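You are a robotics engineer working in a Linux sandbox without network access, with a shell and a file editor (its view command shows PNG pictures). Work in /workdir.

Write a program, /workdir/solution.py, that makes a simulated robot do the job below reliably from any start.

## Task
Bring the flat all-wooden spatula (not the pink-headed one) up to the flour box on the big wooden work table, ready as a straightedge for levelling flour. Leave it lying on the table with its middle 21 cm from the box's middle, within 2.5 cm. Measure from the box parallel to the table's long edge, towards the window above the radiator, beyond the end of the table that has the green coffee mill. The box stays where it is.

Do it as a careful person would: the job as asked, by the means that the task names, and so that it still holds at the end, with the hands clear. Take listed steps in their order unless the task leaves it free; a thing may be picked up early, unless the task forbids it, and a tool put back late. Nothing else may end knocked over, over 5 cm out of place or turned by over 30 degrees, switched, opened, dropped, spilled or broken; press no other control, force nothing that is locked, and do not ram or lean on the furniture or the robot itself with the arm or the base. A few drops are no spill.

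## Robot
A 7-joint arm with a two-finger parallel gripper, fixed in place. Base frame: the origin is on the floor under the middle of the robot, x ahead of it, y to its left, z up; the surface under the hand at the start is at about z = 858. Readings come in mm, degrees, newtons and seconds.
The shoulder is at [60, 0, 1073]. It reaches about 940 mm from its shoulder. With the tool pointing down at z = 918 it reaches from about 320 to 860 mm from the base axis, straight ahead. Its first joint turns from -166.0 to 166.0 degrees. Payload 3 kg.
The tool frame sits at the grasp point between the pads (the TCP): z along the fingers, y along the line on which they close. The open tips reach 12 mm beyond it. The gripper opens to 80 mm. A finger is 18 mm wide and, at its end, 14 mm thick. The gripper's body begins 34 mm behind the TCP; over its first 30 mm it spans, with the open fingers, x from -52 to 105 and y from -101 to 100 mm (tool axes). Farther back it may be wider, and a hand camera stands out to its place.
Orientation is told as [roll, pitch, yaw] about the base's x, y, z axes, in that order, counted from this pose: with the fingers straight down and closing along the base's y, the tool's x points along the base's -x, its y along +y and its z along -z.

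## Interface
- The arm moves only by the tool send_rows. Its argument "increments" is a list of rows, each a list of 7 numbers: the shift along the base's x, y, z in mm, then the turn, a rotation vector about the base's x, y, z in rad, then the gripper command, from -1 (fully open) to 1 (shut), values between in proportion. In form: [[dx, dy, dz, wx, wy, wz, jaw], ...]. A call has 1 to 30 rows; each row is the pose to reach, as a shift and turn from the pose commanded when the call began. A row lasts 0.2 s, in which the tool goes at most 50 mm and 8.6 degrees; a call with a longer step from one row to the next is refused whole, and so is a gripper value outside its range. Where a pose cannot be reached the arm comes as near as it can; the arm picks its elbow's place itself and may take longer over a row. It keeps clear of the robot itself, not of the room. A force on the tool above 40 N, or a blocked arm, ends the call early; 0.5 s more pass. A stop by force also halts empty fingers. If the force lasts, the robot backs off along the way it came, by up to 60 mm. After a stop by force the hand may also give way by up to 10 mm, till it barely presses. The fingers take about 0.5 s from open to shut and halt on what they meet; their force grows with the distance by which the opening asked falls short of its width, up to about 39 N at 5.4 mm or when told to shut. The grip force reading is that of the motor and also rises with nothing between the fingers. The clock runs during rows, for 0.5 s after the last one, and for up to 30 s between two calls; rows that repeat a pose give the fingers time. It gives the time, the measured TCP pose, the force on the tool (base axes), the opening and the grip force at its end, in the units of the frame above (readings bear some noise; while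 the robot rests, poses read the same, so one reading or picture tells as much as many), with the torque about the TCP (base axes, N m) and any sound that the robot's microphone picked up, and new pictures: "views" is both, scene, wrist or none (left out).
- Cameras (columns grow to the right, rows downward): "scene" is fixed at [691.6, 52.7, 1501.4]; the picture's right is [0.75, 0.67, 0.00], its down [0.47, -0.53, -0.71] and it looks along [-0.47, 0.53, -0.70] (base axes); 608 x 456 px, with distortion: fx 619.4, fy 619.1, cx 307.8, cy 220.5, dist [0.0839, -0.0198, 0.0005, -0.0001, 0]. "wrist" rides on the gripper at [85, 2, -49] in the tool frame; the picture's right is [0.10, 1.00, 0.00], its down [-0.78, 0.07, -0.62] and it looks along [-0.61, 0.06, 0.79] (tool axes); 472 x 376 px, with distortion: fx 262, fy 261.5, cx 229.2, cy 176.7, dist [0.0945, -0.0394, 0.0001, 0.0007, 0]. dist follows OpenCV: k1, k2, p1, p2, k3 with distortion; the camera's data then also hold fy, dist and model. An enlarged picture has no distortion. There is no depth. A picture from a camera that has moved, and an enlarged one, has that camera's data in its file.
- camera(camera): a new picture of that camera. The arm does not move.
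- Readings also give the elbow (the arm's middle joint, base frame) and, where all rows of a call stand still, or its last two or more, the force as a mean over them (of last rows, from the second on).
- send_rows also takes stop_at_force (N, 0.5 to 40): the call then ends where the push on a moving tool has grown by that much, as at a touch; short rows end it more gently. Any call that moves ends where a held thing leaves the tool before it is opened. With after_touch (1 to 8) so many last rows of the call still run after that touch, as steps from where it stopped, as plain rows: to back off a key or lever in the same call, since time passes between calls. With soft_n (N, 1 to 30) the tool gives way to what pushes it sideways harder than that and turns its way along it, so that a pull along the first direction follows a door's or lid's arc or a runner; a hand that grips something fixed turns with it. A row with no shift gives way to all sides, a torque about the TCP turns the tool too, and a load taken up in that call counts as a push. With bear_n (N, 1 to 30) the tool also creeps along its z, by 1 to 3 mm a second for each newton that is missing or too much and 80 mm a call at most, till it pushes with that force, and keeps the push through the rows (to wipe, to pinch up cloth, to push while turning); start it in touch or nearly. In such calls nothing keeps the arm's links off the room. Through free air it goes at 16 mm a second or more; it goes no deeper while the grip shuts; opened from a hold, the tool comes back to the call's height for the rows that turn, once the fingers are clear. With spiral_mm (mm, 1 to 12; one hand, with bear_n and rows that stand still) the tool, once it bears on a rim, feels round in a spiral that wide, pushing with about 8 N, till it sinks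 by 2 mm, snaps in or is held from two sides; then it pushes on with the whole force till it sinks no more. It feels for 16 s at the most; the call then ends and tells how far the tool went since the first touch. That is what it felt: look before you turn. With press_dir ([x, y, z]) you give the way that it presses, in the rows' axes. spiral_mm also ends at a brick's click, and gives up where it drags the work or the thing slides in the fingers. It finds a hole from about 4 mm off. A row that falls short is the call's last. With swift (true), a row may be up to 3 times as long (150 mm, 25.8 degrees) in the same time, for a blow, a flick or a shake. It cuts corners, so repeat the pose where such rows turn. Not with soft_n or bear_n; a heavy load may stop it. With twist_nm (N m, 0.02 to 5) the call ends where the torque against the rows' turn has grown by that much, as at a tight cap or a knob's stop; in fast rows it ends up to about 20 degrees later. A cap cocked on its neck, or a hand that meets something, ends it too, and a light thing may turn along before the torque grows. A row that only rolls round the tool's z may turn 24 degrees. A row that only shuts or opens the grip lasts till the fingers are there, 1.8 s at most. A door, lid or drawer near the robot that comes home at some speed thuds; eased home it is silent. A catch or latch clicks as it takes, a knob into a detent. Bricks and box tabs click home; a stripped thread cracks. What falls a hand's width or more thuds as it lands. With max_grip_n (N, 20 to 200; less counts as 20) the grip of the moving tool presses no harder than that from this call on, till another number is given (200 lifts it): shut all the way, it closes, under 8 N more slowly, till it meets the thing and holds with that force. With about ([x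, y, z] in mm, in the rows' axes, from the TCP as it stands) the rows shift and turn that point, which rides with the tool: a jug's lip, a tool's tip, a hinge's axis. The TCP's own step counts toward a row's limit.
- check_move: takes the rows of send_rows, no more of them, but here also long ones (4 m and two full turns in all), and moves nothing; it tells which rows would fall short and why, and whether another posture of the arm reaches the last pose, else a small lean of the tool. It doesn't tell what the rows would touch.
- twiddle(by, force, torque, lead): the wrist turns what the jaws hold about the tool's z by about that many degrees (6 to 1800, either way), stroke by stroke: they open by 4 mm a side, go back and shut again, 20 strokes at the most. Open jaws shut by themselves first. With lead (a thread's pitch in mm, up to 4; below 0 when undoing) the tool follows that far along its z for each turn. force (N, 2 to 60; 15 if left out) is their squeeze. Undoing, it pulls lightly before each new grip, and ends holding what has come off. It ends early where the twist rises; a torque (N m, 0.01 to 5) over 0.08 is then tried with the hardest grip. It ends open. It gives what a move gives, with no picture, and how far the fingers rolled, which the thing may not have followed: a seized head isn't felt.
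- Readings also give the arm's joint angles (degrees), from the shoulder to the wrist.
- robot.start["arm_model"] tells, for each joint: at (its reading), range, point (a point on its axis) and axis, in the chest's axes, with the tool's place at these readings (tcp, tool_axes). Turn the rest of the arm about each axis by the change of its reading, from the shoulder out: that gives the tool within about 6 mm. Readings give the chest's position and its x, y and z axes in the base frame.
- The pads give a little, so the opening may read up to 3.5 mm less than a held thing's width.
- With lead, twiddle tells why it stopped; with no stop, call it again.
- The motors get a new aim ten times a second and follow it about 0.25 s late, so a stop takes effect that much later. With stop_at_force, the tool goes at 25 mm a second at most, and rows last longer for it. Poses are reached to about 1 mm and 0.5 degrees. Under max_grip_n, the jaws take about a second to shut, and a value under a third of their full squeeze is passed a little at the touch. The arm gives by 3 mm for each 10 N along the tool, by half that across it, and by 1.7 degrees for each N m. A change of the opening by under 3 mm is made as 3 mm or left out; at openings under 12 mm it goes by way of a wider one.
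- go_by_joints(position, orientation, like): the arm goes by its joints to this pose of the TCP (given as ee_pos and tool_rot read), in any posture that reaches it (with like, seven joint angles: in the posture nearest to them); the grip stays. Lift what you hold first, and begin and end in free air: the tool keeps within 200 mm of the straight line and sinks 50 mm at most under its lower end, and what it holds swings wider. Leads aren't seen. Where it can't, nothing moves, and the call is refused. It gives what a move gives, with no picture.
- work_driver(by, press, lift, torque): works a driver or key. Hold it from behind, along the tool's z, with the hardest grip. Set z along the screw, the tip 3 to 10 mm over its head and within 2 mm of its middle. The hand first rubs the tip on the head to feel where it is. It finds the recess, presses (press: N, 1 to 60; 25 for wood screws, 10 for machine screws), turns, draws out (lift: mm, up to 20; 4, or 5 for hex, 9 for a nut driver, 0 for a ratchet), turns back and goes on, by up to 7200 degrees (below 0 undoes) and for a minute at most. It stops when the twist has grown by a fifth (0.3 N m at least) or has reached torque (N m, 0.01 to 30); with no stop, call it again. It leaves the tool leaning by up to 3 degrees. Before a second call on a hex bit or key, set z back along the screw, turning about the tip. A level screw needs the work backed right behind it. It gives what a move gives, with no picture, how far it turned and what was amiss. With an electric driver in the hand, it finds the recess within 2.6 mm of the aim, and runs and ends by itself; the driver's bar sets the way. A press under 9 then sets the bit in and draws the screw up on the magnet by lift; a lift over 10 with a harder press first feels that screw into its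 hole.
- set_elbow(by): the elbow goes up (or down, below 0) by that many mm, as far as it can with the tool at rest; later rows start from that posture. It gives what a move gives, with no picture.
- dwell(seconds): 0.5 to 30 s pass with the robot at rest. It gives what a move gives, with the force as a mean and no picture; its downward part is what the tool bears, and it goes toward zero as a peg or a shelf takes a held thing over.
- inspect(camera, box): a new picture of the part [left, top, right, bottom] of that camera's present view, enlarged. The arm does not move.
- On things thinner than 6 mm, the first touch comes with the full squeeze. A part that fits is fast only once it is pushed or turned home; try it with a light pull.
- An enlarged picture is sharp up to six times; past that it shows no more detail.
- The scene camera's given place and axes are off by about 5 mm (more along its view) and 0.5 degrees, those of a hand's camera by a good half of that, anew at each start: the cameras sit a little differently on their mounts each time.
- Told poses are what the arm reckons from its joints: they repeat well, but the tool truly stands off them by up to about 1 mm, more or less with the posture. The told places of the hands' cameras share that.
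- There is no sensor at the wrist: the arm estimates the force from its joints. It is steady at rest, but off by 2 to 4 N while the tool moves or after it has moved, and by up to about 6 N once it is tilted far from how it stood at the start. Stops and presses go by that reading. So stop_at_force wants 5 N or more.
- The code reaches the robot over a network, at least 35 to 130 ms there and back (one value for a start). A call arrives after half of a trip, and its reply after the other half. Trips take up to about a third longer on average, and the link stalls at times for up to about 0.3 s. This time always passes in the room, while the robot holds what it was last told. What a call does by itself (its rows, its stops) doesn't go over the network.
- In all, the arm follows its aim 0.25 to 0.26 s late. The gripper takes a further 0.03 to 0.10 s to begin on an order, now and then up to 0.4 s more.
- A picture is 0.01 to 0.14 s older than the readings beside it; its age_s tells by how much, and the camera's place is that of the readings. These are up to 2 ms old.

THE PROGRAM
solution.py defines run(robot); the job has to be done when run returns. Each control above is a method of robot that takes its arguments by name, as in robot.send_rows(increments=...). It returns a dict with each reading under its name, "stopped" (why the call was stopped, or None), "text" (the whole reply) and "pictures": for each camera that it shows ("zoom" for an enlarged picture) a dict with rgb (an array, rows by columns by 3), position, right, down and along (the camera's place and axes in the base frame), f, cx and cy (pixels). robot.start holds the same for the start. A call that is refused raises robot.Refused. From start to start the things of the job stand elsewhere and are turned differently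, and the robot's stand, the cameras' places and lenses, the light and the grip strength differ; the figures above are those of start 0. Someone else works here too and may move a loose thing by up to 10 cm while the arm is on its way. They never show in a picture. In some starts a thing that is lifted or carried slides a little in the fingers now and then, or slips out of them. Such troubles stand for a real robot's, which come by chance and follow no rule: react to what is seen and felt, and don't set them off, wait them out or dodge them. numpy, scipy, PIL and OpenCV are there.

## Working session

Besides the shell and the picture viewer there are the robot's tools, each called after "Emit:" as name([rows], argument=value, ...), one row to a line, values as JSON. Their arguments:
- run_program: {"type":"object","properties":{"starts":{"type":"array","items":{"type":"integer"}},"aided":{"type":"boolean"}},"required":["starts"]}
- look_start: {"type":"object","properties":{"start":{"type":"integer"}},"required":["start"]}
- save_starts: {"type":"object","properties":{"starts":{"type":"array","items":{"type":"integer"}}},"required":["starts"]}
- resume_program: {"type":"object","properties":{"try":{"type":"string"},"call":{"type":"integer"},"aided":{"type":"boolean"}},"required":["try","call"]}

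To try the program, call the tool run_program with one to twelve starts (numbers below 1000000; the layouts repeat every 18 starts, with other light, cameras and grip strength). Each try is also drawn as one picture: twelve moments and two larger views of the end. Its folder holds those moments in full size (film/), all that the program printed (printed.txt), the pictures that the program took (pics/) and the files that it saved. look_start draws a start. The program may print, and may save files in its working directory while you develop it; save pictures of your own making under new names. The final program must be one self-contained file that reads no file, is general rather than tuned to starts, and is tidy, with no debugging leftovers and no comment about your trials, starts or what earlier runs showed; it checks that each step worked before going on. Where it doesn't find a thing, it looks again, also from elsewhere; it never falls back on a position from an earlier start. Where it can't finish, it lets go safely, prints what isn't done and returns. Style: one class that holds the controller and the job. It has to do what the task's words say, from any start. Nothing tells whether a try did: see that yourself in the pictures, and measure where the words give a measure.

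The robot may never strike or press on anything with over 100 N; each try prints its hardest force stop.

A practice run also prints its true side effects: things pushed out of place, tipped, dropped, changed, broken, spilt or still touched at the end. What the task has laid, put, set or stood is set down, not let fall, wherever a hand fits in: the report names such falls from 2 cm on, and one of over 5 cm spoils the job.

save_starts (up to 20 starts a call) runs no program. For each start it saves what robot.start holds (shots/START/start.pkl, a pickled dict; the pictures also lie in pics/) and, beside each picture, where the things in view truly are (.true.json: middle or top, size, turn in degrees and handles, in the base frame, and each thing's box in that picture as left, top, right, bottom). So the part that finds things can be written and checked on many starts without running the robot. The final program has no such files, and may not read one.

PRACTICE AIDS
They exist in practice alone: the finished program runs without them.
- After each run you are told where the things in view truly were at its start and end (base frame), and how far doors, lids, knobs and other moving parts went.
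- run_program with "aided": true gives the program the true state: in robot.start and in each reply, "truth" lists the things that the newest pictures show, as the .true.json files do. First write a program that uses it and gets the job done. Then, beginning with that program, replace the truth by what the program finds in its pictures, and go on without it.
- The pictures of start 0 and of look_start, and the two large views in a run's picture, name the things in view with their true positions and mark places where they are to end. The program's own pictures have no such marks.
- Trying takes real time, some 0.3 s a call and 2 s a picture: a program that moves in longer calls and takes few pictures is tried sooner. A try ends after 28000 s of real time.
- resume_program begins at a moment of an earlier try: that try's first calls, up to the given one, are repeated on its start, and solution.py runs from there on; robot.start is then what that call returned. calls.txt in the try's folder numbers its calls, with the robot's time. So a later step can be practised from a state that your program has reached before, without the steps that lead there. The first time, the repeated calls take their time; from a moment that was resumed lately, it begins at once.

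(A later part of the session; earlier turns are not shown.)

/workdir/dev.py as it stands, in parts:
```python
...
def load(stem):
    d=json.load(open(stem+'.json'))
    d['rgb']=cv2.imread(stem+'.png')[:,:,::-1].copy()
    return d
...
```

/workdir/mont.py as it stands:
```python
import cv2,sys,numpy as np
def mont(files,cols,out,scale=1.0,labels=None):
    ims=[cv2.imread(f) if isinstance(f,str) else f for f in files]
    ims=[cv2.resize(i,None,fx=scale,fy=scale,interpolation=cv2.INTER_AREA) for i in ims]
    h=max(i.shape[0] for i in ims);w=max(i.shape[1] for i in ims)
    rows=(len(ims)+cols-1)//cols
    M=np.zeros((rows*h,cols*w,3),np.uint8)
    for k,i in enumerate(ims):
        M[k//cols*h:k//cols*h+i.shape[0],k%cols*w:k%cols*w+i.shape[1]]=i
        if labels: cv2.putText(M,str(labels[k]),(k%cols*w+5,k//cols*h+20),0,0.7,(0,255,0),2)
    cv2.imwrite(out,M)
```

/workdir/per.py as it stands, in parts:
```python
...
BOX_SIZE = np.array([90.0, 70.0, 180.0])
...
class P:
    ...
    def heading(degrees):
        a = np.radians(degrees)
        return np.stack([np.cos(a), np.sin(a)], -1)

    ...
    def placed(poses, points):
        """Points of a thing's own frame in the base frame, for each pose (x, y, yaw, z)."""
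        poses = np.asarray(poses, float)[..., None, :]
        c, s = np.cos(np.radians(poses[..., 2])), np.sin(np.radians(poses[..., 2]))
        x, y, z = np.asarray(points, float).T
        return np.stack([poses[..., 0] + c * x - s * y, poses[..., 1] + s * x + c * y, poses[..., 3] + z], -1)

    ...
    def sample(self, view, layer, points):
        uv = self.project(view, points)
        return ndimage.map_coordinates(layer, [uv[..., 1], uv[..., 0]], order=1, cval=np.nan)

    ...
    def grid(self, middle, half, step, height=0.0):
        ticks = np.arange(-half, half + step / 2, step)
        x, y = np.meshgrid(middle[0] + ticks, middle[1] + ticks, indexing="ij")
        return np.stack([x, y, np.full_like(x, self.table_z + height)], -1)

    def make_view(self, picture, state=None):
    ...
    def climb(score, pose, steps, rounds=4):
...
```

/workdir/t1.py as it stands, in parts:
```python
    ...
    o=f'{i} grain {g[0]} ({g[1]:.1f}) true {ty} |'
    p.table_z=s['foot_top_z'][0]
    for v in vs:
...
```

Emit:
run_program(starts=[7,8,9,10,11,12,13,14,15,16,17,20], aided=true)

```text
start 7: the program ran to its end; ended at 56 s after 31 calls; force stops 0; side effects: none; picture: runs/005_start7/film.png
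truly, at the start (base frame, mm): wooden spatula middle [452.0, 330.0, 869.0], turned 171.0 degrees; work table top [541.0, 755.0, 863.0], turned 175.0 degrees; flour box middle [150.0, 721.0, 953.0], turned 175.0 degrees; silicone spatula middle [93.0, 276.0, 869.0], turned 166.0 degrees
truly, at the end (base frame, mm): wooden spatula middle [359.0, 704.0, 869.0], turned 85.0 degrees; work table top [541.0, 755.0, 863.0], turned 175.0 degrees; flour box middle [150.0, 721.0, 953.0], turned 175.0 degrees; water glass middle [342.0, 977.0, 921.0], turned -160.0 degrees; citrus press lever middle [369.0, 1077.0, 1206.0], turned to 95.0 degrees (shut 0.0, open 95.0)
truly, parts that move: citrus press lever turns from 0 (shut) to 95 (open) degrees: 95 at the start, 95 to 95 on the way, 95 at the end
held 10.1 [ 9. -1. -8.] 0 0 held 10.1 [-1. -9. -7.] 1 0   short  9.819368615140226 time_s: 52.9
ee_pos: [359.1, 712.3, 1086.5]
tool_rot: [0.3, -0.1, 84.8]
ft_force: [1.3, 0.5, 0.3]
moment: [-0.02, 0.23, 0.15]
opening: 40.0
grip_force: 0.0
joint angles: [64.7, 57.5, 8.3, 26.9, -6.7, 95.7, -16.3]
elbow: [182.3, 285.8, 1174.1]
out of reach, approached as far as the arm can: row 6 (row 6: the arm is stretched; short by 10.0 mm and 0.0 degrees)
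joints allow a turn about the tool's z of: [140.0, -190.0]
chest position: [-0.1, 0.3, 1072.9]
chest axes: [[1.0, 0.0, 0.0], [0.0, 1.0, 0.0], [0.0, 0.0, 1.0]]
error [-0.2008866   1.30270598]

start 8: the program ran to its end; ended at 55 s after 31 calls; force stops 0; side effects: none; picture: runs/005_start8/film.png
truly, at the start (base frame, mm): wooden spatula middle [359.0, 408.0, 872.0], turned 74.0 degrees; work table top [801.0, 557.0, 866.0], turned 91.0 degrees; silicone spatula middle [278.0, 747.0, 872.0], turned 77.0 degrees
truly, at the end (base frame, mm): wooden spatula middle [526.0, 631.0, 872.0], turned 1.0 degrees; work table top [801.0, 557.0, 866.0], turned 91.0 degrees; flour box middle [524.0, 840.0, 956.0], turned 91.0 degrees; silicone spatula middle [278.0, 747.0, 872.0], turned 77.0 degrees; wind-up timer middle [611.0, 236.0, 886.0], turned -94.0 degrees; walnut middle [604.0, 1035.0, 885.0], turned -64.0 degrees; walnut middle [655.0, 1039.0, 885.0], turned -40.0 degrees; walnut bowl middle [634.0, 1045.0, 889.0], turned 109.0 degrees
truly, parts that move: timer dial turns from 0 (shut) to 330 (open) degrees: 0 at the start, 0 to 0 on the way, 0 at the end
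  refused box [ 426.82005911  684.21536194 1227.38884876] 58.04369239405912 it found no way there; nothing moved
held 10.1 [-4. -9. -8.] 1 0 held 10.1 [-11.   1.  -8.] 1 0   short  72.91495045599345 time_s: 54.8
ee_pos: [536.6, 629.0, 1026.4]
tool_rot: [-0.1, -0.2, 0.9]
ft_force: [0.8, 1.2, -0.5]
moment: [-0.08, 0.05, -0.12]
opening: 40.0
grip_force: 0.0
joint angles: [54.2, 61.9, -4.3, 27.9, 3.6, 90.3, 51.2]
elbow: [250.9, 254.0, 1148.9]
out of reach, approached as far as the arm can: row 5 (row 5: the arm is stretched; short by 35.0 mm and 0.0 degrees)
joints allow a turn about the tool's z of: [70.0, -260.0]
chest position: [-0.1, -0.1, 1073.1]
chest axes: [[1.0, 0.0, 0.0], [0.0, 1.0, 0.0], [0.0, 0.0, 1.0]]
  refused check [ 454.3757392   628.75271512 1188.        ] 1.0 it found no way there; nothing moved
error [-1.66500535  0.96801598]

start 9: the program ran to its end; ended at 59 s after 33 calls; force stops 0; side effects: none; picture: runs/005_start9/film.png
truly, at the start (base frame, mm): wooden spatula middle [418.0, 185.0, 867.0], turned 86.0 degrees; cheese cube middle [581.0, -55.0, 881.0], turned 131.0 degrees; cheese cube middle [605.0, -83.0, 881.0], turned 131.0 degrees; cheese cube middle [608.0, -31.0, 881.0], turned 131.0 degrees; cheese cube middle [633.0, -58.0, 881.0], turned 131.0 degrees; saucer middle [607.0, -57.0, 873.0], turned -3.0 degrees; timer dial middle [552.0, 107.0, 912.0], turned to 0.0 degrees (shut 0.0, open 330.0); wind-up timer middle [552.0, 107.0, 881.0], turned -148.0 degrees; stewed apple piece middle [378.0, -241.0, 877.0], turned 137.0 degrees; stewed apple bowl middle [357.0, -239.0, 887.0], turned 137.0 degrees; stewed apple piece middle [338.0, -220.0, 877.0], turned 137.0 degrees; stewed apple piece middle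 [347.0, -259.0, 875.0], turned 143.0 degrees; cheese dish middle [895.0, -84.0, 887.0], turned 89.0 degrees; bean measure middle [621.0, -423.0, 899.0], turned 174.0 degrees
truly, at the end (base frame, mm): wooden spatula middle [584.0, 366.0, 867.0], turned -6.0 degrees; work table top [852.0, 446.0, 861.0], turned 84.0 degrees; flour box middle [606.0, 575.0, 951.0], turned 84.0 degrees; timer dial middle [552.0, 107.0, 912.0], turned to 0.0 degrees (shut 0.0, open 330.0); wind-up timer middle [552.0, 107.0, 881.0], turned -148.0 degrees
truly, parts that move: timer dial turns from 0 (shut) to 330 (open) degrees: 0 at the start, 0 to 0 on the way, 0 at the end
held 9.9 [ -1. -10.  -8.] 0 0 held 9.9 [-10.   1.  -9.] 1 0 error [-0.04902271 -0.15040197]

start 10: the program ran to its end; ended at 61 s after 35 calls; force stops 0; side effects: none; picture: runs/005_start10/film.png
truly, at the start (base frame, mm): wooden spatula middle [290.0, 533.0, 864.0], turned 113.0 degrees; work table top [770.0, 520.0, 858.0], turned 94.0 degrees
truly, at the end (base frame, mm): wooden spatula middle [288.0, 547.0, 864.0], turned 113.0 degrees; work table top [770.0, 520.0, 858.0], turned 94.0 degrees; flour box middle [502.0, 823.0, 948.0], turned 94.0 degrees
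truly, parts that move: timer dial turns from 0 (shut) to 330 (open) degrees: 0 at the start, 0 to 0 on the way, 0 at the end
  moved hover40 wooden spatula [290.0, 533.0, 864.0] 113.0 -> [295.0, 481.0, 864.0] 113.0 0 tcp [286.4, 542.6, 904.2] 44.1
held 10.4 [ 4. -9. -7.] 1 0   stopped carry1 stopped in row 6: the held thing left the tool; th [283.0, 587.8, 896.1]
held 0.0 [-241.  -67.  -34.] 0 108 error [-230.4764101   -66.64735992]

start 11: the program ran to its end; ended at 51 s after 34 calls; force stops 0; side effects: none; picture: runs/005_start11/film.png
truly, at the start (base frame, mm): wooden spatula middle [450.0, 460.0, 858.0], turned 108.0 degrees; work table top [784.0, 621.0, 853.0], turned 96.0 degrees
truly, at the end (base frame, mm): wooden spatula middle [539.0, 638.0, 858.0], turned 6.0 degrees; work table top [784.0, 621.0, 853.0], turned 96.0 degrees; flour box middle [570.0, 858.0, 943.0], turned 96.0 degrees; timer dial middle [569.0, 284.0, 903.0], turned to 0.0 degrees (shut 0.0, open 330.0); wind-up timer middle [569.0, 284.0, 873.0], turned -61.0 degrees; compote bowl middle [894.0, 515.0, 886.0], turned 75.0 degrees; silicone spatula middle [252.0, 831.0, 859.0], turned 102.0 degrees; food mill middle [950.0, 456.0, 958.0], turned -84.0 degrees
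truly, parts that move: timer dial turns from 0 (shut) to 330 (open) degrees: 0 at the start, 0 to 0 on the way, 0 at the end
  refused goal [ 528.47890632  616.03809788 1188.        ] 27.029930877784317 it found no way there; nothing moved
  refused box [ 468.39819078  705.06253981 1227.38884876] 56.402494234389096 it found no way there; nothing moved
  moved hover40 wooden spatula [450.0, 460.0, 858.0] 108.0 -> [425.0, 538.0, 858.0] 108.0 0 tcp [446.9, 468.8, 897.4] 43.9
held 10.3 [  3. -10.  -9.] 1 0   short carry3 57.128648229272756 time_s: 47.7
ee_pos: [547.1, 642.8, 891.2]
tool_rot: [0.0, 0.0, 6.7]
ft_force: [0.5, 0.2, -0.8]
moment: [-0.04, 0.04, 0.09]
opening: 10.3
grip_force: 20.9
joint angles: [56.1, 71.7, -10.5, 30.2, 10.2, 78.5, 44.0]
elbow: [254.0, 262.0, 1095.0]
out of reach, approached as far as the arm can: row 8 (row 8: the arm is stretched; short by 19.0 mm and 0.0 degrees)
joints allow a turn about the tool's z of: [70.0, -260.0]
chest position: [-0.0, 0.1, 1073.1]
chest axes: [[1.0, -0.0001, 0.0], [0.0001, 1.0, 0.0], [0.0, 0.0, 1.0]]
held 10.3 [-10.  -1.  -8.] 1 0   short set 63.48198110543206 time_s: 48.8
ee_pos: [549.1, 641.5, 889.7]
tool_rot: [0.1, -0.1, 6.2]
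ft_force: [-0.3, -0.1, -0.6]
moment: [0.09, -0.11, 0.09]
opening: 10.3
grip_force: 21.2
joint angles: [54.4, 77.2, -8.0, 20.2, 7.8, 82.6, 45.3]
elbow: [259.0, 257.8, 1063.0]
out of reach, approached as far as the arm can: row 2 (row 2: the arm is stretched; short by 4.0 mm and 0.0 degrees)
joints allow a turn about the tool's z of: [70.0, -260.0]
chest position: [0.1, 0.1, 1073.1]
chest axes: [[1.0, 0.0, -0.0001], [0.0, 1.0, 0.0], [0.0001, 0.0, 1.0]]
  moved  wooden spatula [539.0, 640.0, 882.0] 6.0 -> [539.0, 638.0, 858.0] 6.0 20 tcp [549.1, 641.5, 890.2] 40.3
  short  182.5075888833119 time_s: 51.0
ee_pos: [548.2, 640.1, 927.2]
tool_rot: [0.1, -0.1, 6.8]
ft_force: [-0.4, 0.9, -0.3]
moment: [-0.2, 0.02, 0.06]
opening: 40.3
grip_force: 0.1
joint angles: [53.9, 68.8, -3.9, 29.9, 3.7, 81.2, 45.2]
elbow: [256.1, 259.1, 1110.1]
out of reach, approached as far as the arm can: row 2 (row 2: the arm is stretched; short by 37.0 mm and 0.0 degrees)
joints allow a turn about the tool's z of: [70.0, -260.0]
chest position: [-0.0, 0.1, 1073.1]
chest axes: [[1.0, 0.0, 0.0], [0.0, 1.0, 0.0], [0.0, 0.0, 1.0]]
  refused check [ 520.94343048  641.05206604 1188.        ] 6.5 it found no way there; nothing moved
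error [-54.77267489 -11.34991031]

start 12: the program crashed; ended at 51 s after 30 calls; force stops 0; side effects: wooden spatula is still touched; picture: runs/005_start12/film.png
truly, at the start (base frame, mm): wooden spatula middle [297.0, 311.0, 875.0], turned 85.0 degrees; work table top [794.0, 568.0, 869.0], turned 92.0 degrees
truly, at the end (base frame, mm): wooden spatula middle [475.0, 684.0, 899.0], turned 2.0 degrees; work table top [794.0, 568.0, 869.0], turned 92.0 degrees; silicone spatula middle [368.0, 868.0, 876.0], turned 135.0 degrees; flour box middle [620.0, 901.0, 959.0], turned 92.0 degrees; walnut middle [657.0, 1078.0, 889.0], turned -132.0 degrees; walnut middle [637.0, 1104.0, 888.0], turned -81.0 degrees
truly, parts that move: timer dial turns from 0 (shut) to 330 (open) degrees: 0 at the start, 0 to 0 on the way, 0 at the end
  refused goal [ 558.89013272  660.47037533 1188.        ] 24.675696951567687 it found no way there; nothing moved
  refused box [ 515.91527845  749.74139659 1227.38884876] 55.4671945681451 it found no way there; nothing moved
held 10.0 [ -1. -10.  -7.] 1 0   short carry3 152.67040356185524 time_s: 50.0
ee_pos: [482.9, 686.5, 908.0]
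tool_rot: [0.1, 0.0, 1.3]
ft_force: [1.1, 0.2, 0.2]
moment: [0.02, 0.17, 0.15]
opening: 10.0
grip_force: 38.9
joint angles: [59.4, 70.8, -3.5, 29.0, 3.5, 80.1, 56.3]
elbow: [230.0, 278.0, 1099.1]
out of reach, approached as far as the arm can: row 11 (row 11: the arm is stretched; short by 18.0 mm and 0.0 degrees)
joints allow a turn about the tool's z of: [60.0, -270.0]
chest position: [-0.1, 0.2, 1073.1]
chest axes: [[1.0, -0.0001, 0.0], [0.0001, 1.0, 0.0], [0.0, 0.0, 1.0]]
held 10.0 [-10.  -0.  -8.] 1 0 Traceback (most recent call last):
  File "<frozen runpy>", line 203, in _run_module_as_main
  File "<frozen runpy>", line 88, in _run_code
  File "solution.py", line 228, in run
    c.move(np.r_[goal+10*v,p[2]-8],n,step=3,stop_at_force=6,tag='set')
    ~~~~~~^^^^^^^^^^^^^^^^^^^^^^^^^^^^^^^^^^^^^^^^^^^^^^^^^^^^^^^^^^^^
  File "solution.py", line 176, in move
    s.last=s.r.send_rows(increments=rows,views=views if i+22>=n else 'none',**k)
           ~~~~~~~~~~~~~^^^^^^^^^^^^^^^^^^^^^^^^^^^^^^^^^^^^^^^^^^^^^^^^^^^^^^^^
           ~~~~~~~~~~~~^^
Refused: row 1 steps farther than a row can; nothing moved

start 13: the program ran to its end; ended at 55 s after 31 calls; force stops 0; side effects: none; picture: runs/005_start13/film.png
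truly, at the start (base frame, mm): wooden spatula middle [389.0, 135.0, 870.0], turned 91.0 degrees; work table top [873.0, 386.0, 865.0], turned 83.0 degrees; timer dial middle [642.0, 108.0, 915.0], turned to 0.0 degrees (shut 0.0, open 330.0); wind-up timer middle [642.0, 108.0, 885.0], turned -66.0 degrees; flour box middle [665.0, 536.0, 955.0], turned 83.0 degrees
truly, at the end (base frame, mm): wooden spatula middle [386.0, 135.0, 870.0], turned 90.0 degrees; work table top [873.0, 386.0, 865.0], turned 83.0 degrees; flour box middle [665.0, 536.0, 955.0], turned 83.0 degrees; timer dial middle [642.0, 108.0, 915.0], turned to 0.0 degrees (shut 0.0, open 330.0); wind-up timer middle [642.0, 108.0, 885.0], turned -66.0 degrees
truly, parts that move: timer dial turns from 0 (shut) to 330 (open) degrees: 0 at the start, 0 to 0 on the way, 0 at the end
held 9.9 [ -0. -10.  -8.] 0 0   stopped lift stopped in row 5: the held thing left the tool; th [389.7, 145.1, 904.0]
held 0.0 [-263. -190.  -33.] 0 97 error [-253.40743788 -192.56530816]

start 14: the program ran to its end; ended at 43 s after 30 calls; force stops 0; side effects: none; picture: runs/005_start14/film.png
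truly, at the start (base frame, mm): wooden spatula middle [566.0, 372.0, 871.0], turned 92.0 degrees; timer dial middle [666.0, 181.0, 916.0], turned to 0.0 degrees (shut 0.0, open 330.0); wind-up timer middle [666.0, 181.0, 886.0], turned -145.0 degrees; stewed apple piece middle [461.0, -141.0, 881.0], turned 63.0 degrees; stewed apple piece middle [426.0, -161.0, 880.0], turned 69.0 degrees; stewed apple bowl middle [448.0, -165.0, 891.0], turned 63.0 degrees
truly, at the end (base frame, mm): wooden spatula middle [675.0, 509.0, 871.0], turned 2.0 degrees; work table top [836.0, 520.0, 866.0], turned 91.0 degrees; flour box middle [690.0, 722.0, 956.0], turned 91.0 degrees; compote bowl middle [951.0, 363.0, 899.0], turned 51.0 degrees; timer dial middle [666.0, 181.0, 916.0], turned to 0.0 degrees (shut 0.0, open 330.0); wind-up timer middle [666.0, 181.0, 886.0], turned -145.0 degrees; food mill middle [987.0, 342.0, 971.0], turned -89.0 degrees; silicone spatula middle [305.0, 688.0, 872.0], turned 80.0 degrees
truly, parts that move: timer dial turns from 0 (shut) to 330 (open) degrees: 0 at the start, 0 to 0 on the way, 0 at the end
  refused goal [ 628.08344615  488.08585964 1188.        ] 19.147035972084716 it found no way there; nothing moved
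  refused box [ 563.14275717  589.25952272 1227.38884876] 46.29826568548531 it found no way there; nothing moved
held 10.3 [  1. -10.  -8.] 0 0   short carry3 23.902371680199646 time_s: 39.4
ee_pos: [683.5, 510.7, 903.8]
tool_rot: [-0.1, 0.0, 2.1]
ft_force: [-0.1, 0.1, -1.0]
moment: [0.13, -0.04, 0.13]
opening: 10.3
grip_force: 27.2
joint angles: [41.8, 73.2, -9.4, 25.6, 9.0, 81.7, 35.6]
elbow: [312.1, 207.1, 1087.3]
out of reach, approached as far as the arm can: row 7 (row 7: the arm is stretched; short by 5.0 mm and 0.0 degrees)
joints allow a turn about the tool's z of: [80.0, -250.0]
chest position: [-0.0, -0.0, 1073.1]
chest axes: [[1.0, -0.0001, 0.0], [0.0001, 1.0, 0.0], [0.0, 0.0, 1.0]]
held 10.3 [-10.   0.  -8.] 0 0   short set 35.07084997211861 time_s: 40.5
ee_pos: [685.6, 508.9, 898.9]
tool_rot: [0.0, 0.0, 1.6]
ft_force: [0.5, -0.1, -0.1]
moment: [0.12, 0.04, 0.06]
opening: 10.3
grip_force: 27.1
joint angles: [40.6, 71.9, -5.0, 28.4, 4.8, 79.8, 36.6]
elbow: [312.0, 207.0, 1093.1]
out of reach, approached as far as the arm can: row 3 (row 3: the arm is stretched; short by 4.0 mm and 0.0 degrees)
joints allow a turn about the tool's z of: [80.0, -250.0]
chest position: [-0.0, -0.0, 1073.1]
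chest axes: [[1.0, 0.0, 0.0], [0.0, 1.0, 0.0], [0.0, 0.0, 1.0]]
  moved  wooden spatula [675.0, 509.0, 891.0] 2.0 -> [675.0, 509.0, 871.0] 2.0 0 tcp [685.7, 509.2, 899.8] 40.1
  short  195.5053196207204 time_s: 42.5
ee_pos: [684.4, 508.1, 923.4]
tool_rot: [0.0, 0.0, 2.1]
ft_force: [0.3, -0.8, 0.2]
moment: [0.08, 0.12, -0.04]
opening: 40.1
grip_force: 0.1
joint angles: [39.9, 72.3, -3.2, 24.0, 3.0, 83.7, 36.5]
elbow: [312.9, 205.9, 1090.0]
out of reach, approached as far as the arm can: row 1 (row 1: the arm is stretched; short by 12.0 mm and 0.0 degrees)
joints allow a turn about the tool's z of: [80.0, -250.0]
chest position: [-0.0, -0.0, 1073.1]
chest axes: [[1.0, 0.0, 0.0], [0.0, 1.0, 0.0], [0.0, 0.0, 1.0]]
  refused check [ 624.07311679  509.56977821 1188.        ] 2.0 it found no way there; nothing moved
error [-22.32889431  -3.12792633]

start 15: the program ran to its end; ended at 59 s after 33 calls; force stops 0; side effects: none; picture: runs/005_start15/film.png
truly, at the start (base frame, mm): wooden spatula middle [376.0, 621.0, 857.0], turned 94.0 degrees; work table top [886.0, 470.0, 852.0], turned 88.0 degrees; timer dial middle [613.0, 151.0, 902.0], turned to 0.0 degrees (shut 0.0, open 330.0); wind-up timer middle [613.0, 151.0, 872.0], turned -80.0 degrees; flour box middle [657.0, 577.0, 942.0], turned 88.0 degrees
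truly, at the end (base frame, mm): wooden spatula middle [648.0, 368.0, 858.0], turned -3.0 degrees; work table top [886.0, 470.0, 852.0], turned 88.0 degrees; flour box middle [657.0, 577.0, 942.0], turned 88.0 degrees; timer dial middle [613.0, 151.0, 902.0], turned to 0.0 degrees (shut 0.0, open 330.0); wind-up timer middle [613.0, 151.0, 872.0], turned -80.0 degrees
truly, parts that move: timer dial turns from 0 (shut) to 330 (open) degrees: 0 at the start, 0 to 0 on the way, 0 at the end; mill paddle turns from 0 (shut) to 360 (open) degrees: -0 at the start, -0 to -0 on the way, -0 at the end
  moved hover40 wooden spatula [376.0, 621.0, 857.0] 94.0 -> [365.0, 551.0, 858.0] 93.0 0 tcp [375.1, 630.8, 897.3] 43.9
held 9.9 [  0. -10.  -7.] 0 0 held 9.9 [-10.   0.  -8.] 1 0 error [0.16007135 0.80012653]

start 16: the program ran to its end; ended at 62 s after 33 calls; force stops 0; side effects: none; picture: runs/005_start16/film.png
truly, at the start (base frame, mm): wooden spatula middle [425.0, 362.0, 865.0], turned -177.0 degrees; silicone spatula middle [-160.0, 289.0, 866.0], turned 154.0 degrees; walnut middle [-278.0, 638.0, 879.0], turned -40.0 degrees; walnut middle [-303.0, 616.0, 878.0], turned 12.0 degrees; flour box middle [-90.0, 769.0, 949.0], turned 176.0 degrees; walnut bowl middle [-305.0, 647.0, 883.0], turned -176.0 degrees; orange half middle [-444.0, 445.0, 878.0], turned 176.0 degrees; orange half middle [-451.0, 345.0, 878.0], turned 176.0 degrees
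truly, at the end (base frame, mm): wooden spatula middle [119.0, 755.0, 865.0], turned 86.0 degrees; work table top [279.0, 778.0, 859.0], turned 176.0 degrees; flour box middle [-90.0, 769.0, 949.0], turned 176.0 degrees; citrus press lever middle [100.0, 1096.0, 1202.0], turned to 95.0 degrees (shut 0.0, open 95.0); water glass middle [67.0, 995.0, 918.0], turned 175.0 degrees; mill paddle middle [436.0, 908.0, 1007.0], turned to -0.0 degrees (shut 0.0, open 360.0); food mill crank middle [481.0, 905.0, 1092.0], turned to -0.0 degrees (shut 0.0, open 360.0); food mill middle [470.0, 913.0, 965.0], turned -4.0 degrees
truly, parts that move: timer dial turns from 0 (shut) to 330 (open) degrees: 0 at the start, 0 to 0 on the way, 0 at the end; citrus press lever turns from 0 (shut) to 95 (open) degrees: 95 at the start, 95 to 95 on the way, 95 at the end; mill paddle turns from 0 (shut) to 360 (open) degrees: -0 at the start, -0 to -0 on the way, -0 at the end; food mill crank turns from 0 (shut) to 360 (open) degrees: -0 at the start, -0 to -0 on the way, -0 at the end
  moved hover40 wooden spatula [425.0, 362.0, 865.0] -177.0 -> [389.0, 325.0, 865.0] -174.0 0 tcp [415.2, 361.9, 905.2] 44.1
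held 9.9 [10.  1. -9.] 0 0 held 9.9 [ -1. -10.  -8.] 1 0 error [-0.48845055  0.64885949]

start 17: the program ran to its end; ended at 51 s after 32 calls; force stops 0; side effects: none; picture: runs/005_start17/film.png
truly, at the start (base frame, mm): wooden spatula middle [507.0, 645.0, 865.0], turned 89.0 degrees; work table top [869.0, 459.0, 859.0], turned 89.0 degrees
truly, at the end (base frame, mm): wooden spatula middle [625.0, 469.0, 865.0], turned -4.0 degrees; work table top [869.0, 459.0, 859.0], turned 89.0 degrees; flour box middle [727.0, 676.0, 949.0], turned 89.0 degrees; compote bowl middle [980.0, 335.0, 892.0], turned 88.0 degrees; timer dial middle [643.0, 142.0, 910.0], turned to 0.0 degrees (shut 0.0, open 330.0); wind-up timer middle [643.0, 142.0, 879.0], turned -127.0 degrees; food mill middle [1013.0, 275.0, 965.0], turned -91.0 degrees; food mill crank middle [1006.0, 264.0, 1092.0], turned to -0.0 degrees (shut 0.0, open 360.0)
truly, parts that move: timer dial turns from 0 (shut) to 330 (open) degrees: 0 at the start, 0 to 0 on the way, 0 at the end; mill paddle turns from 0 (shut) to 360 (open) degrees: -0 at the start, -0 to -0 on the way, -0 at the end; food mill crank turns from 0 (shut) to 360 (open) degrees: -0 at the start, -0 to -0 on the way, -0 at the end
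  refused spA [ 433.71073385  646.2792689  1188.        ] -1.0 it found no way there; nothing moved
  refused goal [ 652.83771105  445.95498059 1188.        ] 15.896484755632418 it found no way there; nothing moved
  moved hover40 wooden spatula [507.0, 645.0, 865.0] 89.0 -> [520.0, 567.0, 865.0] 88.0 0 tcp [507.9, 655.2, 905.2] 44.1
  moved hover130 wooden spatula [520.0, 567.0, 865.0] 88.0 -> [520.0, 562.0, 865.0] 88.0 0 tcp [520.5, 576.9, 994.7] 44.1
held 10.2 [ -0. -15.  -8.] 0 -1   stopped carry3 stopped in row 9: the held thing left the tool; th [675.9, 467.3, 898.4]
held 0.0 [-51.   3. -33.] 0 -1   short  123.51376441514536 time_s: 50.5
ee_pos: [709.1, 465.4, 975.9]
tool_rot: [-0.2, -0.1, -1.4]
ft_force: [1.2, -0.4, 2.6]
moment: [-0.07, 0.15, -0.06]
opening: 39.9
grip_force: 0.1
joint angles: [38.8, 66.5, -11.0, 27.4, 9.8, 86.6, 35.2]
elbow: [320.8, 190.1, 1125.0]
out of reach, approached as far as the arm can: row 3 (row 3: the arm is stretched; short by 13.0 mm and 0.0 degrees)
joints allow a turn about the tool's z of: [80.0, -250.0]
chest position: [0.1, -0.0, 1072.8]
chest axes: [[1.0, 0.0, 0.0], [0.0, 1.0, 0.0], [0.0, 0.0, 1.0]]
  refused check [ 650.0457285   467.31125292 1188.        ] -1.0 it found no way there; nothing moved
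error [-98.33499465   2.96801598]

start 20: the program ran to its end; ended at 53 s after 31 calls; force stops 0; side effects: none; picture: runs/005_start20/film.png
truly, at the start (base frame, mm): wooden spatula middle [689.0, 214.0, 858.0], turned 131.0 degrees; work table top [811.0, 475.0, 852.0], turned 142.0 degrees; silicone spatula middle [131.0, 338.0, 859.0], turned 130.0 degrees; orange half middle [-6.0, 536.0, 871.0], turned 107.0 degrees; orange half middle [30.0, 635.0, 871.0], turned 112.0 degrees; walnut middle [258.0, 715.0, 871.0], turned 14.0 degrees; flour box middle [472.0, 617.0, 942.0], turned 142.0 degrees; orange half middle [-114.0, 592.0, 871.0], turned 142.0 degrees; orange half middle [-52.0, 671.0, 871.0], turned 142.0 degrees; walnut middle [224.0, 744.0, 872.0], turned -133.0 degrees; walnut middle [283.0, 738.0, 872.0], turned -38.0 degrees; walnut bowl middle [255.0, 747.0, 876.0], turned -174.0 degrees
truly, at the end (base frame, mm): wooden spatula middle [639.0, 488.0, 858.0], turned 52.0 degrees; work table top [811.0, 475.0, 852.0], turned 142.0 degrees; flour box middle [472.0, 617.0, 942.0], turned 142.0 degrees
truly, parts that move: timer dial turns from 0 (shut) to 330 (open) degrees: 0 at the start, 0 to 0 on the way, 0 at the end; citrus press lever turns from 0 (shut) to 95 (open) degrees: 95 at the start, 95 to 95 on the way, 95 at the end
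held 10.1 [ 6. -8. -7.] 0 0 held 10.1 [-4. -7. -8.] 1 0 error [1.51774174 0.28890982]
```

```bash
cd /workdir; python3 -c "
import pickle,numpy as np
from mont import *
ims=[];lab=[]
for i in (9,11,16):
  for tag,d,T in pickle.load(open(f'runs/005_start{i}/log.pkl','rb')):
    if tag in 'pan-65 rad-65 pan65 rad65'.split(): ims.append(list(d['pictures'].values())[0]['rgb'][::-1,::-1,::-1].copy());lab.append(f'{i} {tag}')
mont(ims,4,'pics/m.png',0.8,lab)
"
```

```text
(no output)
```

View /workdir/pics/m.png

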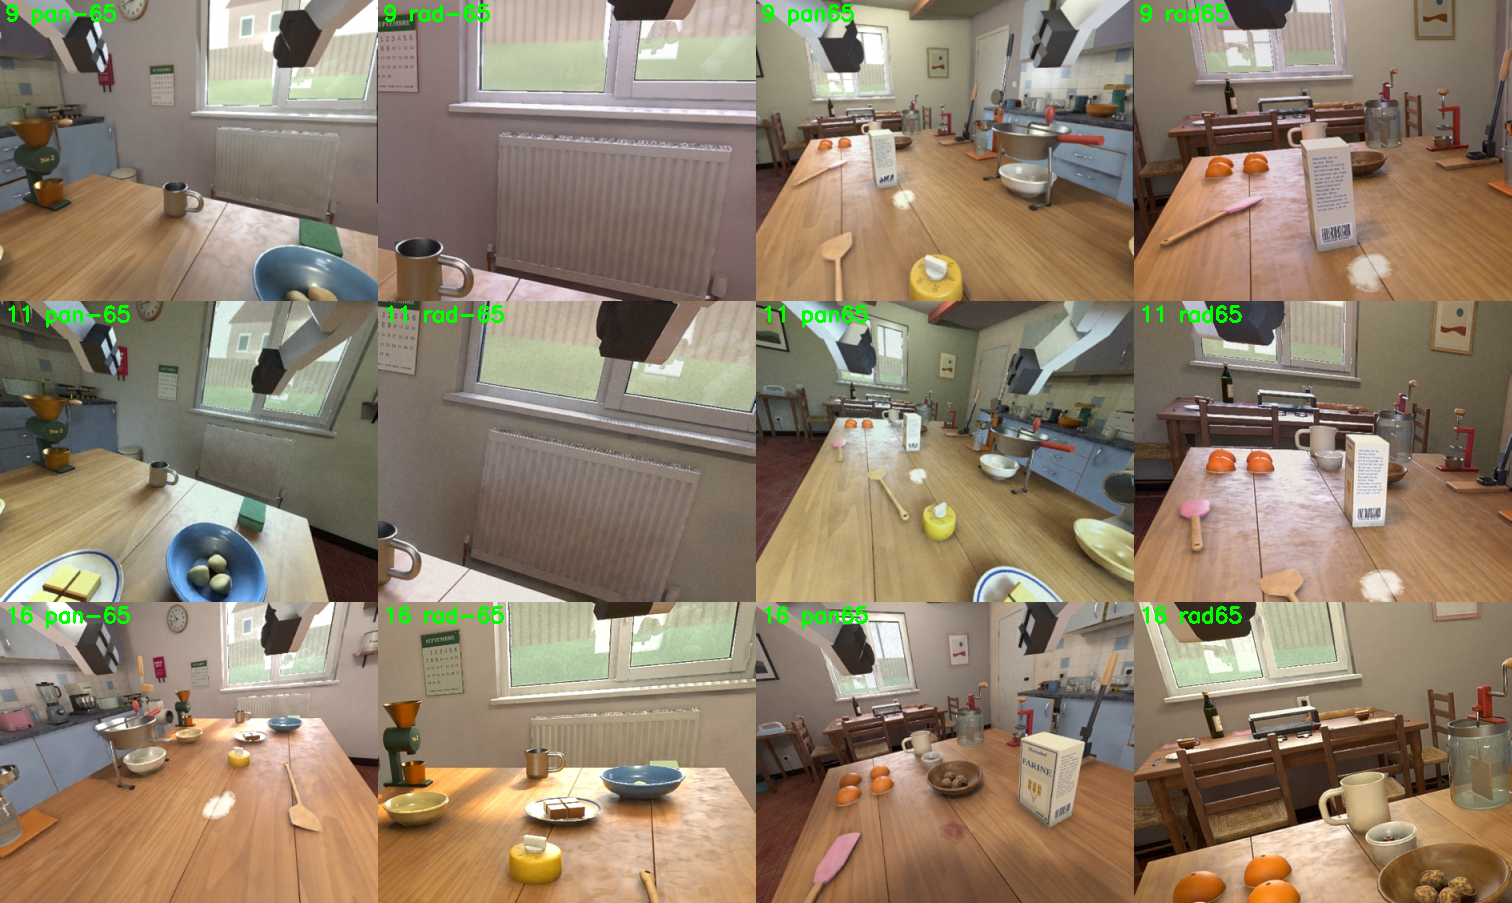

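```bash
cd /workdir; cat >> per.py <<'E'

    def ribbing(self, view, bearing):
        side, up = np.meshgrid(np.arange(-600, 600, 1.5), np.arange(-360, -30, 1.5))
        ahead, left = self.heading(bearing), self.heading(bearing + 90)
        points = view.position + np.dstack([1000 * ahead + side[..., None] * left, up])
        wall = self.sample(view, np.log(view.rgb.mean(2) + 8), points)
        detail = wall - ndimage.gaussian_filter1d(wall, 10, axis=1, truncate=2)
        tiles = np.lib.stride_tricks.sliding_window_view(detail, (32, 128))[::8, ::16].reshape(-1, 32, 128)
        tiles = tiles[np.isfinite(tiles).all((1, 2))]
        if not len(tiles):
            return 0.0
        waves = np.abs(np.fft.rfft(tiles.mean(1), 512))[:, 18:100] ** 2 * 2 / 128 ** 2
        return float(np.max(waves.max(1) / (tiles.reshape(-1, 4, 8, 128).mean(2).var((1, 2)) + 1e-5)))

    def box_score(self, view, poses, span=1.0):
        """How well the box's silhouette, for each pose, parts pale card from the wood round it."""
        half = BOX_SIZE / 2
        points, first, second = [], [], []
        for axis in range(3):
            along, a, b = np.roll(np.eye(3), -axis, 0)
            for sa, sb, t in itertools.product((-1, 1), (-1, 1), np.linspace(-0.8, 0.8, 6)):
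                points.append((sa * a + sb * b + t * along) * half + [0, 0, half[2]])
                first.append(sa * a)
                second.append(sb * b)
        points, first, second = map(np.array, (points, first, second))
        spots = self.placed(poses, points)
        rays = spots - view.position
        first, second = (self.placed(poses, points + n) - spots for n in (first, second))
        rim = ((first * rays).sum(-1) * (second * rays).sum(-1) < 0)
        outward = np.cross(np.cross(first, second), rays)
        outward *= np.sign((outward * (first + second)).sum(-1, keepdims=True)) / np.linalg.norm(outward, axis=-1, keepdims=True)
        reach = 1.3 * span * np.linalg.norm(rays, axis=-1, keepdims=True) / view.focal[0]
        inside, outside = (self.sample(view, view.pale, (spots + d * outward)[rim]) for d in (-reach, reach))
        edge = np.zeros(rim.shape)
        edge[rim] = np.nan_to_num(np.tanh((inside - outside) / 0.3))
        sides = edge.reshape(len(poses), 12, 6).mean(2)
        shown = rim[:, ::6]
        return 0.8 * sides.sum(1) / shown.sum(1) + 0.2 * np.where(shown, sides, 1).min(1)

    def find_box(self, view, yaw):
        points = self.grid((0, 0), 1200, 10).reshape(-1, 3)
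        points = points[np.abs(np.hypot(*points[:, :2].T) - 750) < 450]
        pale = cv2.blur(np.clip(np.nan_to_num(view.pale) / 0.5, 0, 1) * (view.light > -0.9), (3, 3))
        points = points[self.sample(view, pale, points + [0, 0, 60]) > 0.5]
        poses = np.c_[points[:, :2], np.full(len(points), yaw), points[:, 2]]
        core = list(itertools.product((-25, 25), (-20, 20), (10, 50, 90, 130, 170)))
        poses = poses[np.nan_to_num(self.sample(view, pale, self.placed(poses, core)), nan=0.5).mean(1) > 0.7]
        if not len(poses):
            return []
        scores = self.box_score(view, poses, 4.0)
        fits = []
        while len(poses) and len(fits) < 3:
            pose = poses[np.argmax(scores)]
            apart = np.hypot(*(poses - pose)[:, :2].T) > 80
            poses, scores = poses[apart], scores[apart]
            _, pose = self.climb(lambda p: self.box_score(view, p, 3.0), pose, (8, 8, 8, 0), 2)
            fits.append(self.climb(lambda p: self.box_score(view, p), pose, (3, 3, 3, 3), 3))
        return sorted(fits, key=lambda g: -g[0])
E
cat > t2.py <<'E'
from per import *
import pickle,glob,time,warnings
warnings.simplefilter('ignore')
for f in sorted(glob.glob('runs/00[45]*/log.pkl')):
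    L=[l for l in pickle.load(open(f,'rb')) if l[0]!='n'];box=L[-1][2]['flour box'];n=box['yaw']-90;p=P();o=f.split('/')[1][9:];keep=[]
    for tag,d,T in L:
        if tag[:3]=='rad':
            pic=d['pictures']['zoom'];v=SimpleNamespace(position=pic['position'],axes=np.array([pic['right'],pic['down'],pic['along']]),focal=np.array([pic['f']]*2),centre=np.array([pic['cx'],pic['cy']]),dist=np.zeros(5),rgb=pic['rgb'])
            o+=f' {tag}:{p.ribbing(v,n+np.sign(int(tag[3:]))*90):.2f}'
    for tag,d,T in L:
        if tag in ('start','pan65','pan0','sweep40_-40','goal','box','spA'):
            v=p.make_view(d['pictures']['scene']) if tag=='start' else p.make_view(d['pictures']['wrist'],d)
            t=time.time();F=p.find_box(v,box['yaw'])
            good=[x for x in F if np.hypot(*(x[1][:2]-box['centre'][:2]))<60];bad=[x[0] for x in F if not any(x is y for y in good)]
            o+=f' |{tag[:5]} '+(f'{good[0][0]:.2f} e{np.hypot(*(good[0][1][:2]-box["centre"][:2])):.0f}' if good else '--')+f' b{max(bad+[0]):.2f}'
            if good and good[0][0]>0.6 and tag!='start': keep.append((v,good[0][1]))
    if keep:
        s,q=p.climb(lambda ps:np.mean([p.box_score(v,ps) for v,_ in keep],0),keep[-1][1],(3,3,3,3))
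        o+=f' => {len(keep)} {s:.2f} '+str(np.round(q-[*box['centre'][:2],box['yaw'],box['foot_top_z'][0]]))
    print(o.replace('0.','.'))
E
time python3 t2.py
```

```text
0 |start .57 e8 b.24 |sweep .77 e7 b.27 |spA .51 e4 b.22 |goal .53 e4 b.18 |box .86 e4 b.15 => 2 .81 [-1. -4. -. -2.]
1 |start -- b.26 |sweep .60 e11 b.36 |spA -- b.25 |goal .56 e6 b.21 |box .73 e7 b.33 => 1 .74 [-. -6.  .  4.]
2 |start -- b.37 |sweep -- b.40 |spA -- b.16 |goal .37 e11 b.22 |box .77 e5 b.40 => 1 .77 [ 5. -1.  . -2.]
3 |start -- b.32 |sweep .63 e6 b.40 |spA -- b.00 |goal .43 e5 b.16 |box .66 e5 b.02 => 2 .62 [ 3. -2.  . -4.]
4 |start .91 e10 b.23 |sweep .67 e4 b.34 |spA .84 e7 b.27 |goal .39 e4 b.17 |box .73 e4 b.19 => 3 .72 [-1. -4. -. -4.]
5 |start .88 e2 b.24 |sweep .44 e8 b.39 |spA .68 e4 b.20 |goal .70 e4 b.10 |box .84 e4 b.20 => 3 .71 [ 2.  4. -. -7.]
6 |start .86 e10 b.26 |sweep .56 e7 b.29 |spA -- b.00 |goal .35 e7 b.11 |box .73 e3 b.25 => 1 .73 [ 2. -3. -.  2.]
10 rad-65:.75 rad65:.29 |start .73 e2 b.19 |pan0 -- b.31 |pan65 .44 e10 b.31 |spA -- b.24 |goal .50 e5 b.24 |box .75 e5 b.18 => 1 .75 [-3. -5.  1. -2.]
11 rad-65:.82 rad65:.38 |start .76 e13 b.26 |pan0 -- b.40 |pan65 .47 e30 b.36 |spA -- b.19
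13 rad-65:.85 rad65:.35 |start -- b.00 |pan0 -- b.25 |pan65 .38 e17 b.20 |spA -- b.00 |goal .37 e4 b.20 |box .68 e4 b.14 => 1 .68 [-. -4. -. -6.]
14 rad-65:.81 rad65:.37 |start .30 e7 b.29 |pan0 -- b.32 |pan65 .58 e20 b.40 |spA .30 e3 b.20
15 rad-65:.83 rad65:.36 |start .87 e10 b.16 |pan0 -- b.47 |pan65 .56 e20 b.31 |spA .88 e5 b.23 |goal .41 e8 b.23 |box .83 e2 b.24 => 2 .85 [-2.  1.  . -1.]
16 rad-65:.65 rad65:.29 |start .28 e10 b.25 |pan0 -- b.36 |pan65 -- b.36 |spA -- b.19 |goal .79 e1 b.32 |box -- b.38 => 1 .79 [ .  1. -. -1.]
17 rad-65:.85 rad65:.48 |start .49 e31 b.25 |pan0 -- b.40 |pan65 .40 e22 b.32 |box .75 e7 b.11 => 1 .75 [-1. -7.  1. -1.]
20 rad-65:.69 rad65:.41 |start .70 e6 b.39 |pan0 .27 e48 b.36 |pan65 -- b.32 |spA -- b.16 |goal .51 e5 b.24 |box .79 e6 b.28 => 1 .79 [-5. -4. -.  2.]
7 rad-65:.46 rad65:.29 |start -- b.00 |pan0 .53 e8 b.28 |pan65 -- b.40 |spA -- b.00 |goal .44 e6 b.29 |box .85 e5 b.36 => 1 .85 [1. 5. . 1.]
8 rad-65:.94 rad65:.41 |start .94 e22 b.26 |pan0 -- b.41 |pan65 .58 e10 b.00 |spA -- b.19 |goal .47 e7 b.10
9 rad-65:.92 rad65:.43 |start -- b.14 |pan0 -- b.28 |pan65 .49 e13 b.25 |spA -- b.21 |goal .57 e2 b.20 |box .72 e2 b.09 => 1 .72 [. 2. . 2.]
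real	0m12.275s
user	0m12.044s
sys	0m0.370s
```

```bash
cd /workdir; cat > t3.py <<'E'
from per import *
from mont import *
import pickle
ims=[]
for f,tg in (('004_start3','box'),('005_start16','box'),('005_start13','box'),('005_start7','spB')):
    for tag,d,T in pickle.load(open(f'runs/{f}/log.pkl','rb')):
        if tag==tg:
            v=P().make_view(d['pictures']['wrist'],d)
            g=lambda a,k:np.where(np.isnan(a)[...,None],v.rgb[:,:,::-1]//2+np.array([0,0,100],np.uint8),np.dstack([np.clip(128+np.nan_to_num(a)*k,0,255)]*3)).astype(np.uint8)
            ims+=[v.rgb[:,:,::-1].copy(),g(v.pale,128),g(v.green,400)]
ims=[ims[r*3+c][::-1,::-1].copy() for c in range(3) for r in range(4)]
mont(ims,4,'pics/m.png',0.8)
E
python3 t3.py
```

```text
(no output)
```

View /workdir/pics/m.png

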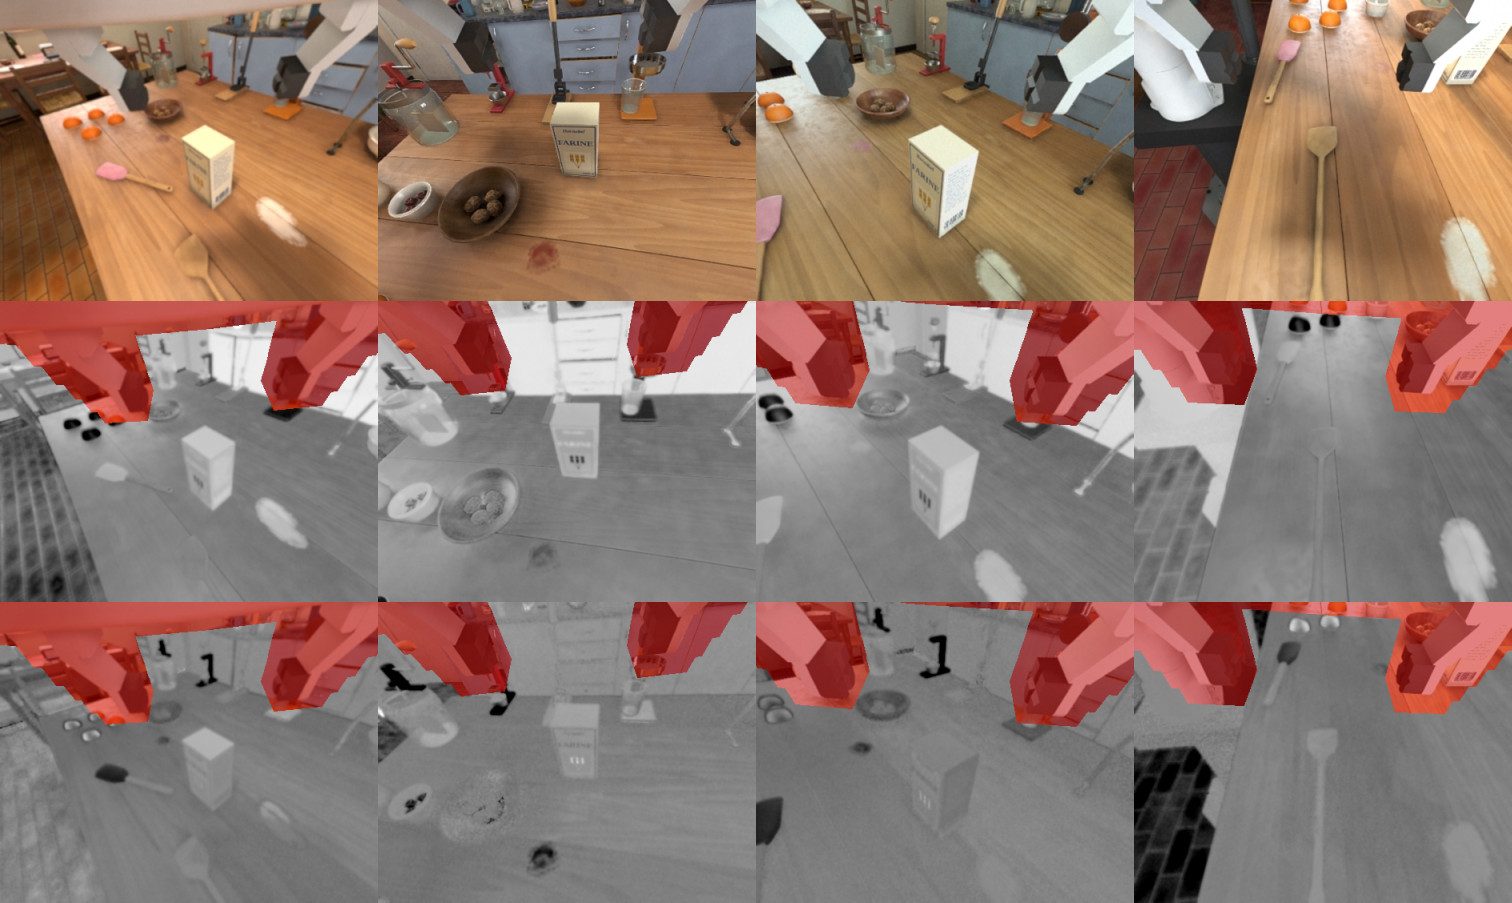

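```bash
cd /workdir; cat > t4.py <<'E'
from per import *
import pickle,glob
p=P()
def rib(view,bearing,H,W,lo,hi):
    side, up = np.meshgrid(np.arange(-600, 600, 1.5), np.arange(-360, -30, 1.5))
    ahead, left = p.heading(bearing), p.heading(bearing + 90)
    points = view.position + np.dstack([1000 * ahead + side[..., None] * left, up])
    wall = p.sample(view, np.log(view.rgb.mean(2) + 8), points)
    strips=ndimage.convolve1d(wall,np.ones(H)/H,axis=0)[::4]
    detail = strips - ndimage.gaussian_filter1d(strips, 8, axis=1, truncate=2)
    t=np.lib.stride_tricks.sliding_window_view(detail,W,axis=1)[:,::8].reshape(-1,W);t=t[np.isfinite(t).all(1)]
    w=np.abs(np.fft.rfft(t,1024))[:,lo:hi]**2*2/W**2
    s=w.max(1)/(t.var(1)+1e-5);k=s.argmax()
    return s[k],1024*1.5/(lo+w[k].argmax())
for f in sorted(glob.glob('runs/005*/log.pkl')):
    L=[l for l in pickle.load(open(f,'rb')) if l[0]!='n'];box=L[-1][2]['flour box'];n=box['yaw']-90;o=f.split('/')[1][9:]
    for par in ((24,128,36,200),(24,160,36,200),(16,192,36,200)):
      o+=' |'
      for tag,d,T in L:
        if tag[:3]=='rad':
            pic=d['pictures']['zoom'];v=SimpleNamespace(position=pic['position'],axes=np.array([pic['right'],pic['down'],pic['along']]),focal=np.array([pic['f']]*2),centre=np.array([pic['cx'],pic['cy']]),dist=np.zeros(5),rgb=pic['rgb'])
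            o+=' %.2f(%.0f)'%rib(v,n+np.sign(int(tag[3:]))*90,*par)
    print(o)
E
python3 t4.py
cat > solution.py <<'E'
def run(robot):
    for rows in ([[0,0,-100,0,0,0,-1],[0,0,-260,0,0,1.5,-1]],[[0,0,-100,0,0,0,-1],[400,400,-260,0,0,0,-1],[-50,-400,-260,0,0,1.5,-1]]):
        r=robot.check_move(increments=rows); print({k:v for k,v in r.items() if k!='truth'})
E
```

```text
10 | 0.85(27) 0.61(40) | 0.79(19) 0.54(38) | 0.79(19) 0.47(38)
11 | 0.92(20) 0.56(37) | 0.91(20) 0.46(36) | 0.90(20) 0.46(37)
13 | 0.89(19) 0.57(39) | 0.89(19) 0.51(38) | 0.87(19) 0.41(37)
14 | 0.88(19) 0.58(30) | 0.88(19) 0.44(37) | 0.87(19) 0.46(37)
15 | 0.89(20) 0.61(25) | 0.87(20) 0.47(31) | 0.84(20) 0.40(37)
16 | 0.73(13) 0.40(28) | 0.71(13) 0.34(28) | 0.68(14) 0.32(30)
17 | 0.92(19) 0.83(33) | 0.91(19) 0.67(34) | 0.88(19) 0.58(35)
20 | 0.80(13) 0.52(40) | 0.79(13) 0.41(40) | 0.73(13) 0.43(39)
7 | 0.76(19) 0.53(29) | 0.61(19) 0.39(43) | 0.57(19) 0.36(37)
8 | 0.97(20) 0.58(37) | 0.94(20) 0.51(30) | 0.92(20) 0.48(30)
9 | 0.98(20) 0.64(39) | 0.96(20) 0.54(40) | 0.94(20) 0.50(37)
```

Emit:
run_program(starts=[0], aided=true)

```text
start 0: the program ran to its end; ended at 0 s after 2 calls; force stops 0; side effects: none; picture: runs/006_start0/film.png
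truly, at the start (base frame, mm): wooden spatula middle [322.0, 462.0, 864.0], turned 80.0 degrees; work table top [780.0, 639.0, 858.0], turned 97.0 degrees; timer dial middle [553.0, 233.0, 909.0], turned to 0.0 degrees (shut 0.0, open 330.0); wind-up timer middle [553.0, 233.0, 878.0], turned -76.0 degrees; flour box middle [507.0, 781.0, 948.0], turned 97.0 degrees
truly, at the end (base frame, mm): wooden spatula middle [322.0, 462.0, 864.0], turned 80.0 degrees; work table top [780.0, 639.0, 858.0], turned 97.0 degrees; timer dial middle [553.0, 233.0, 909.0], turned to 0.0 degrees (shut 0.0, open 330.0); wind-up timer middle [553.0, 233.0, 878.0], turned -76.0 degrees; flour box middle [507.0, 781.0, 948.0], turned 97.0 degrees
truly, parts that move: timer dial turns from 0 (shut) to 330 (open) degrees: 0 at the start, 0 to 0 on the way, 0 at the end
{'stopped': None, 'text': 'every row is in reach', 'every row is in reach': '', 'pictures': {}}
{'stopped': None, 'text': 'would fall short: row 2, 3 (row 2: the arm is stretched; short by 259.0 mm and 0.0 degrees; another posture of the arm reaches the last pose)', 'would fall short': 'row 2, 3 (row 2: the arm is stretched; short by 259.0 mm and 0.0 degrees; another posture of the arm reaches the last pose)', 'pictures': {}}
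```

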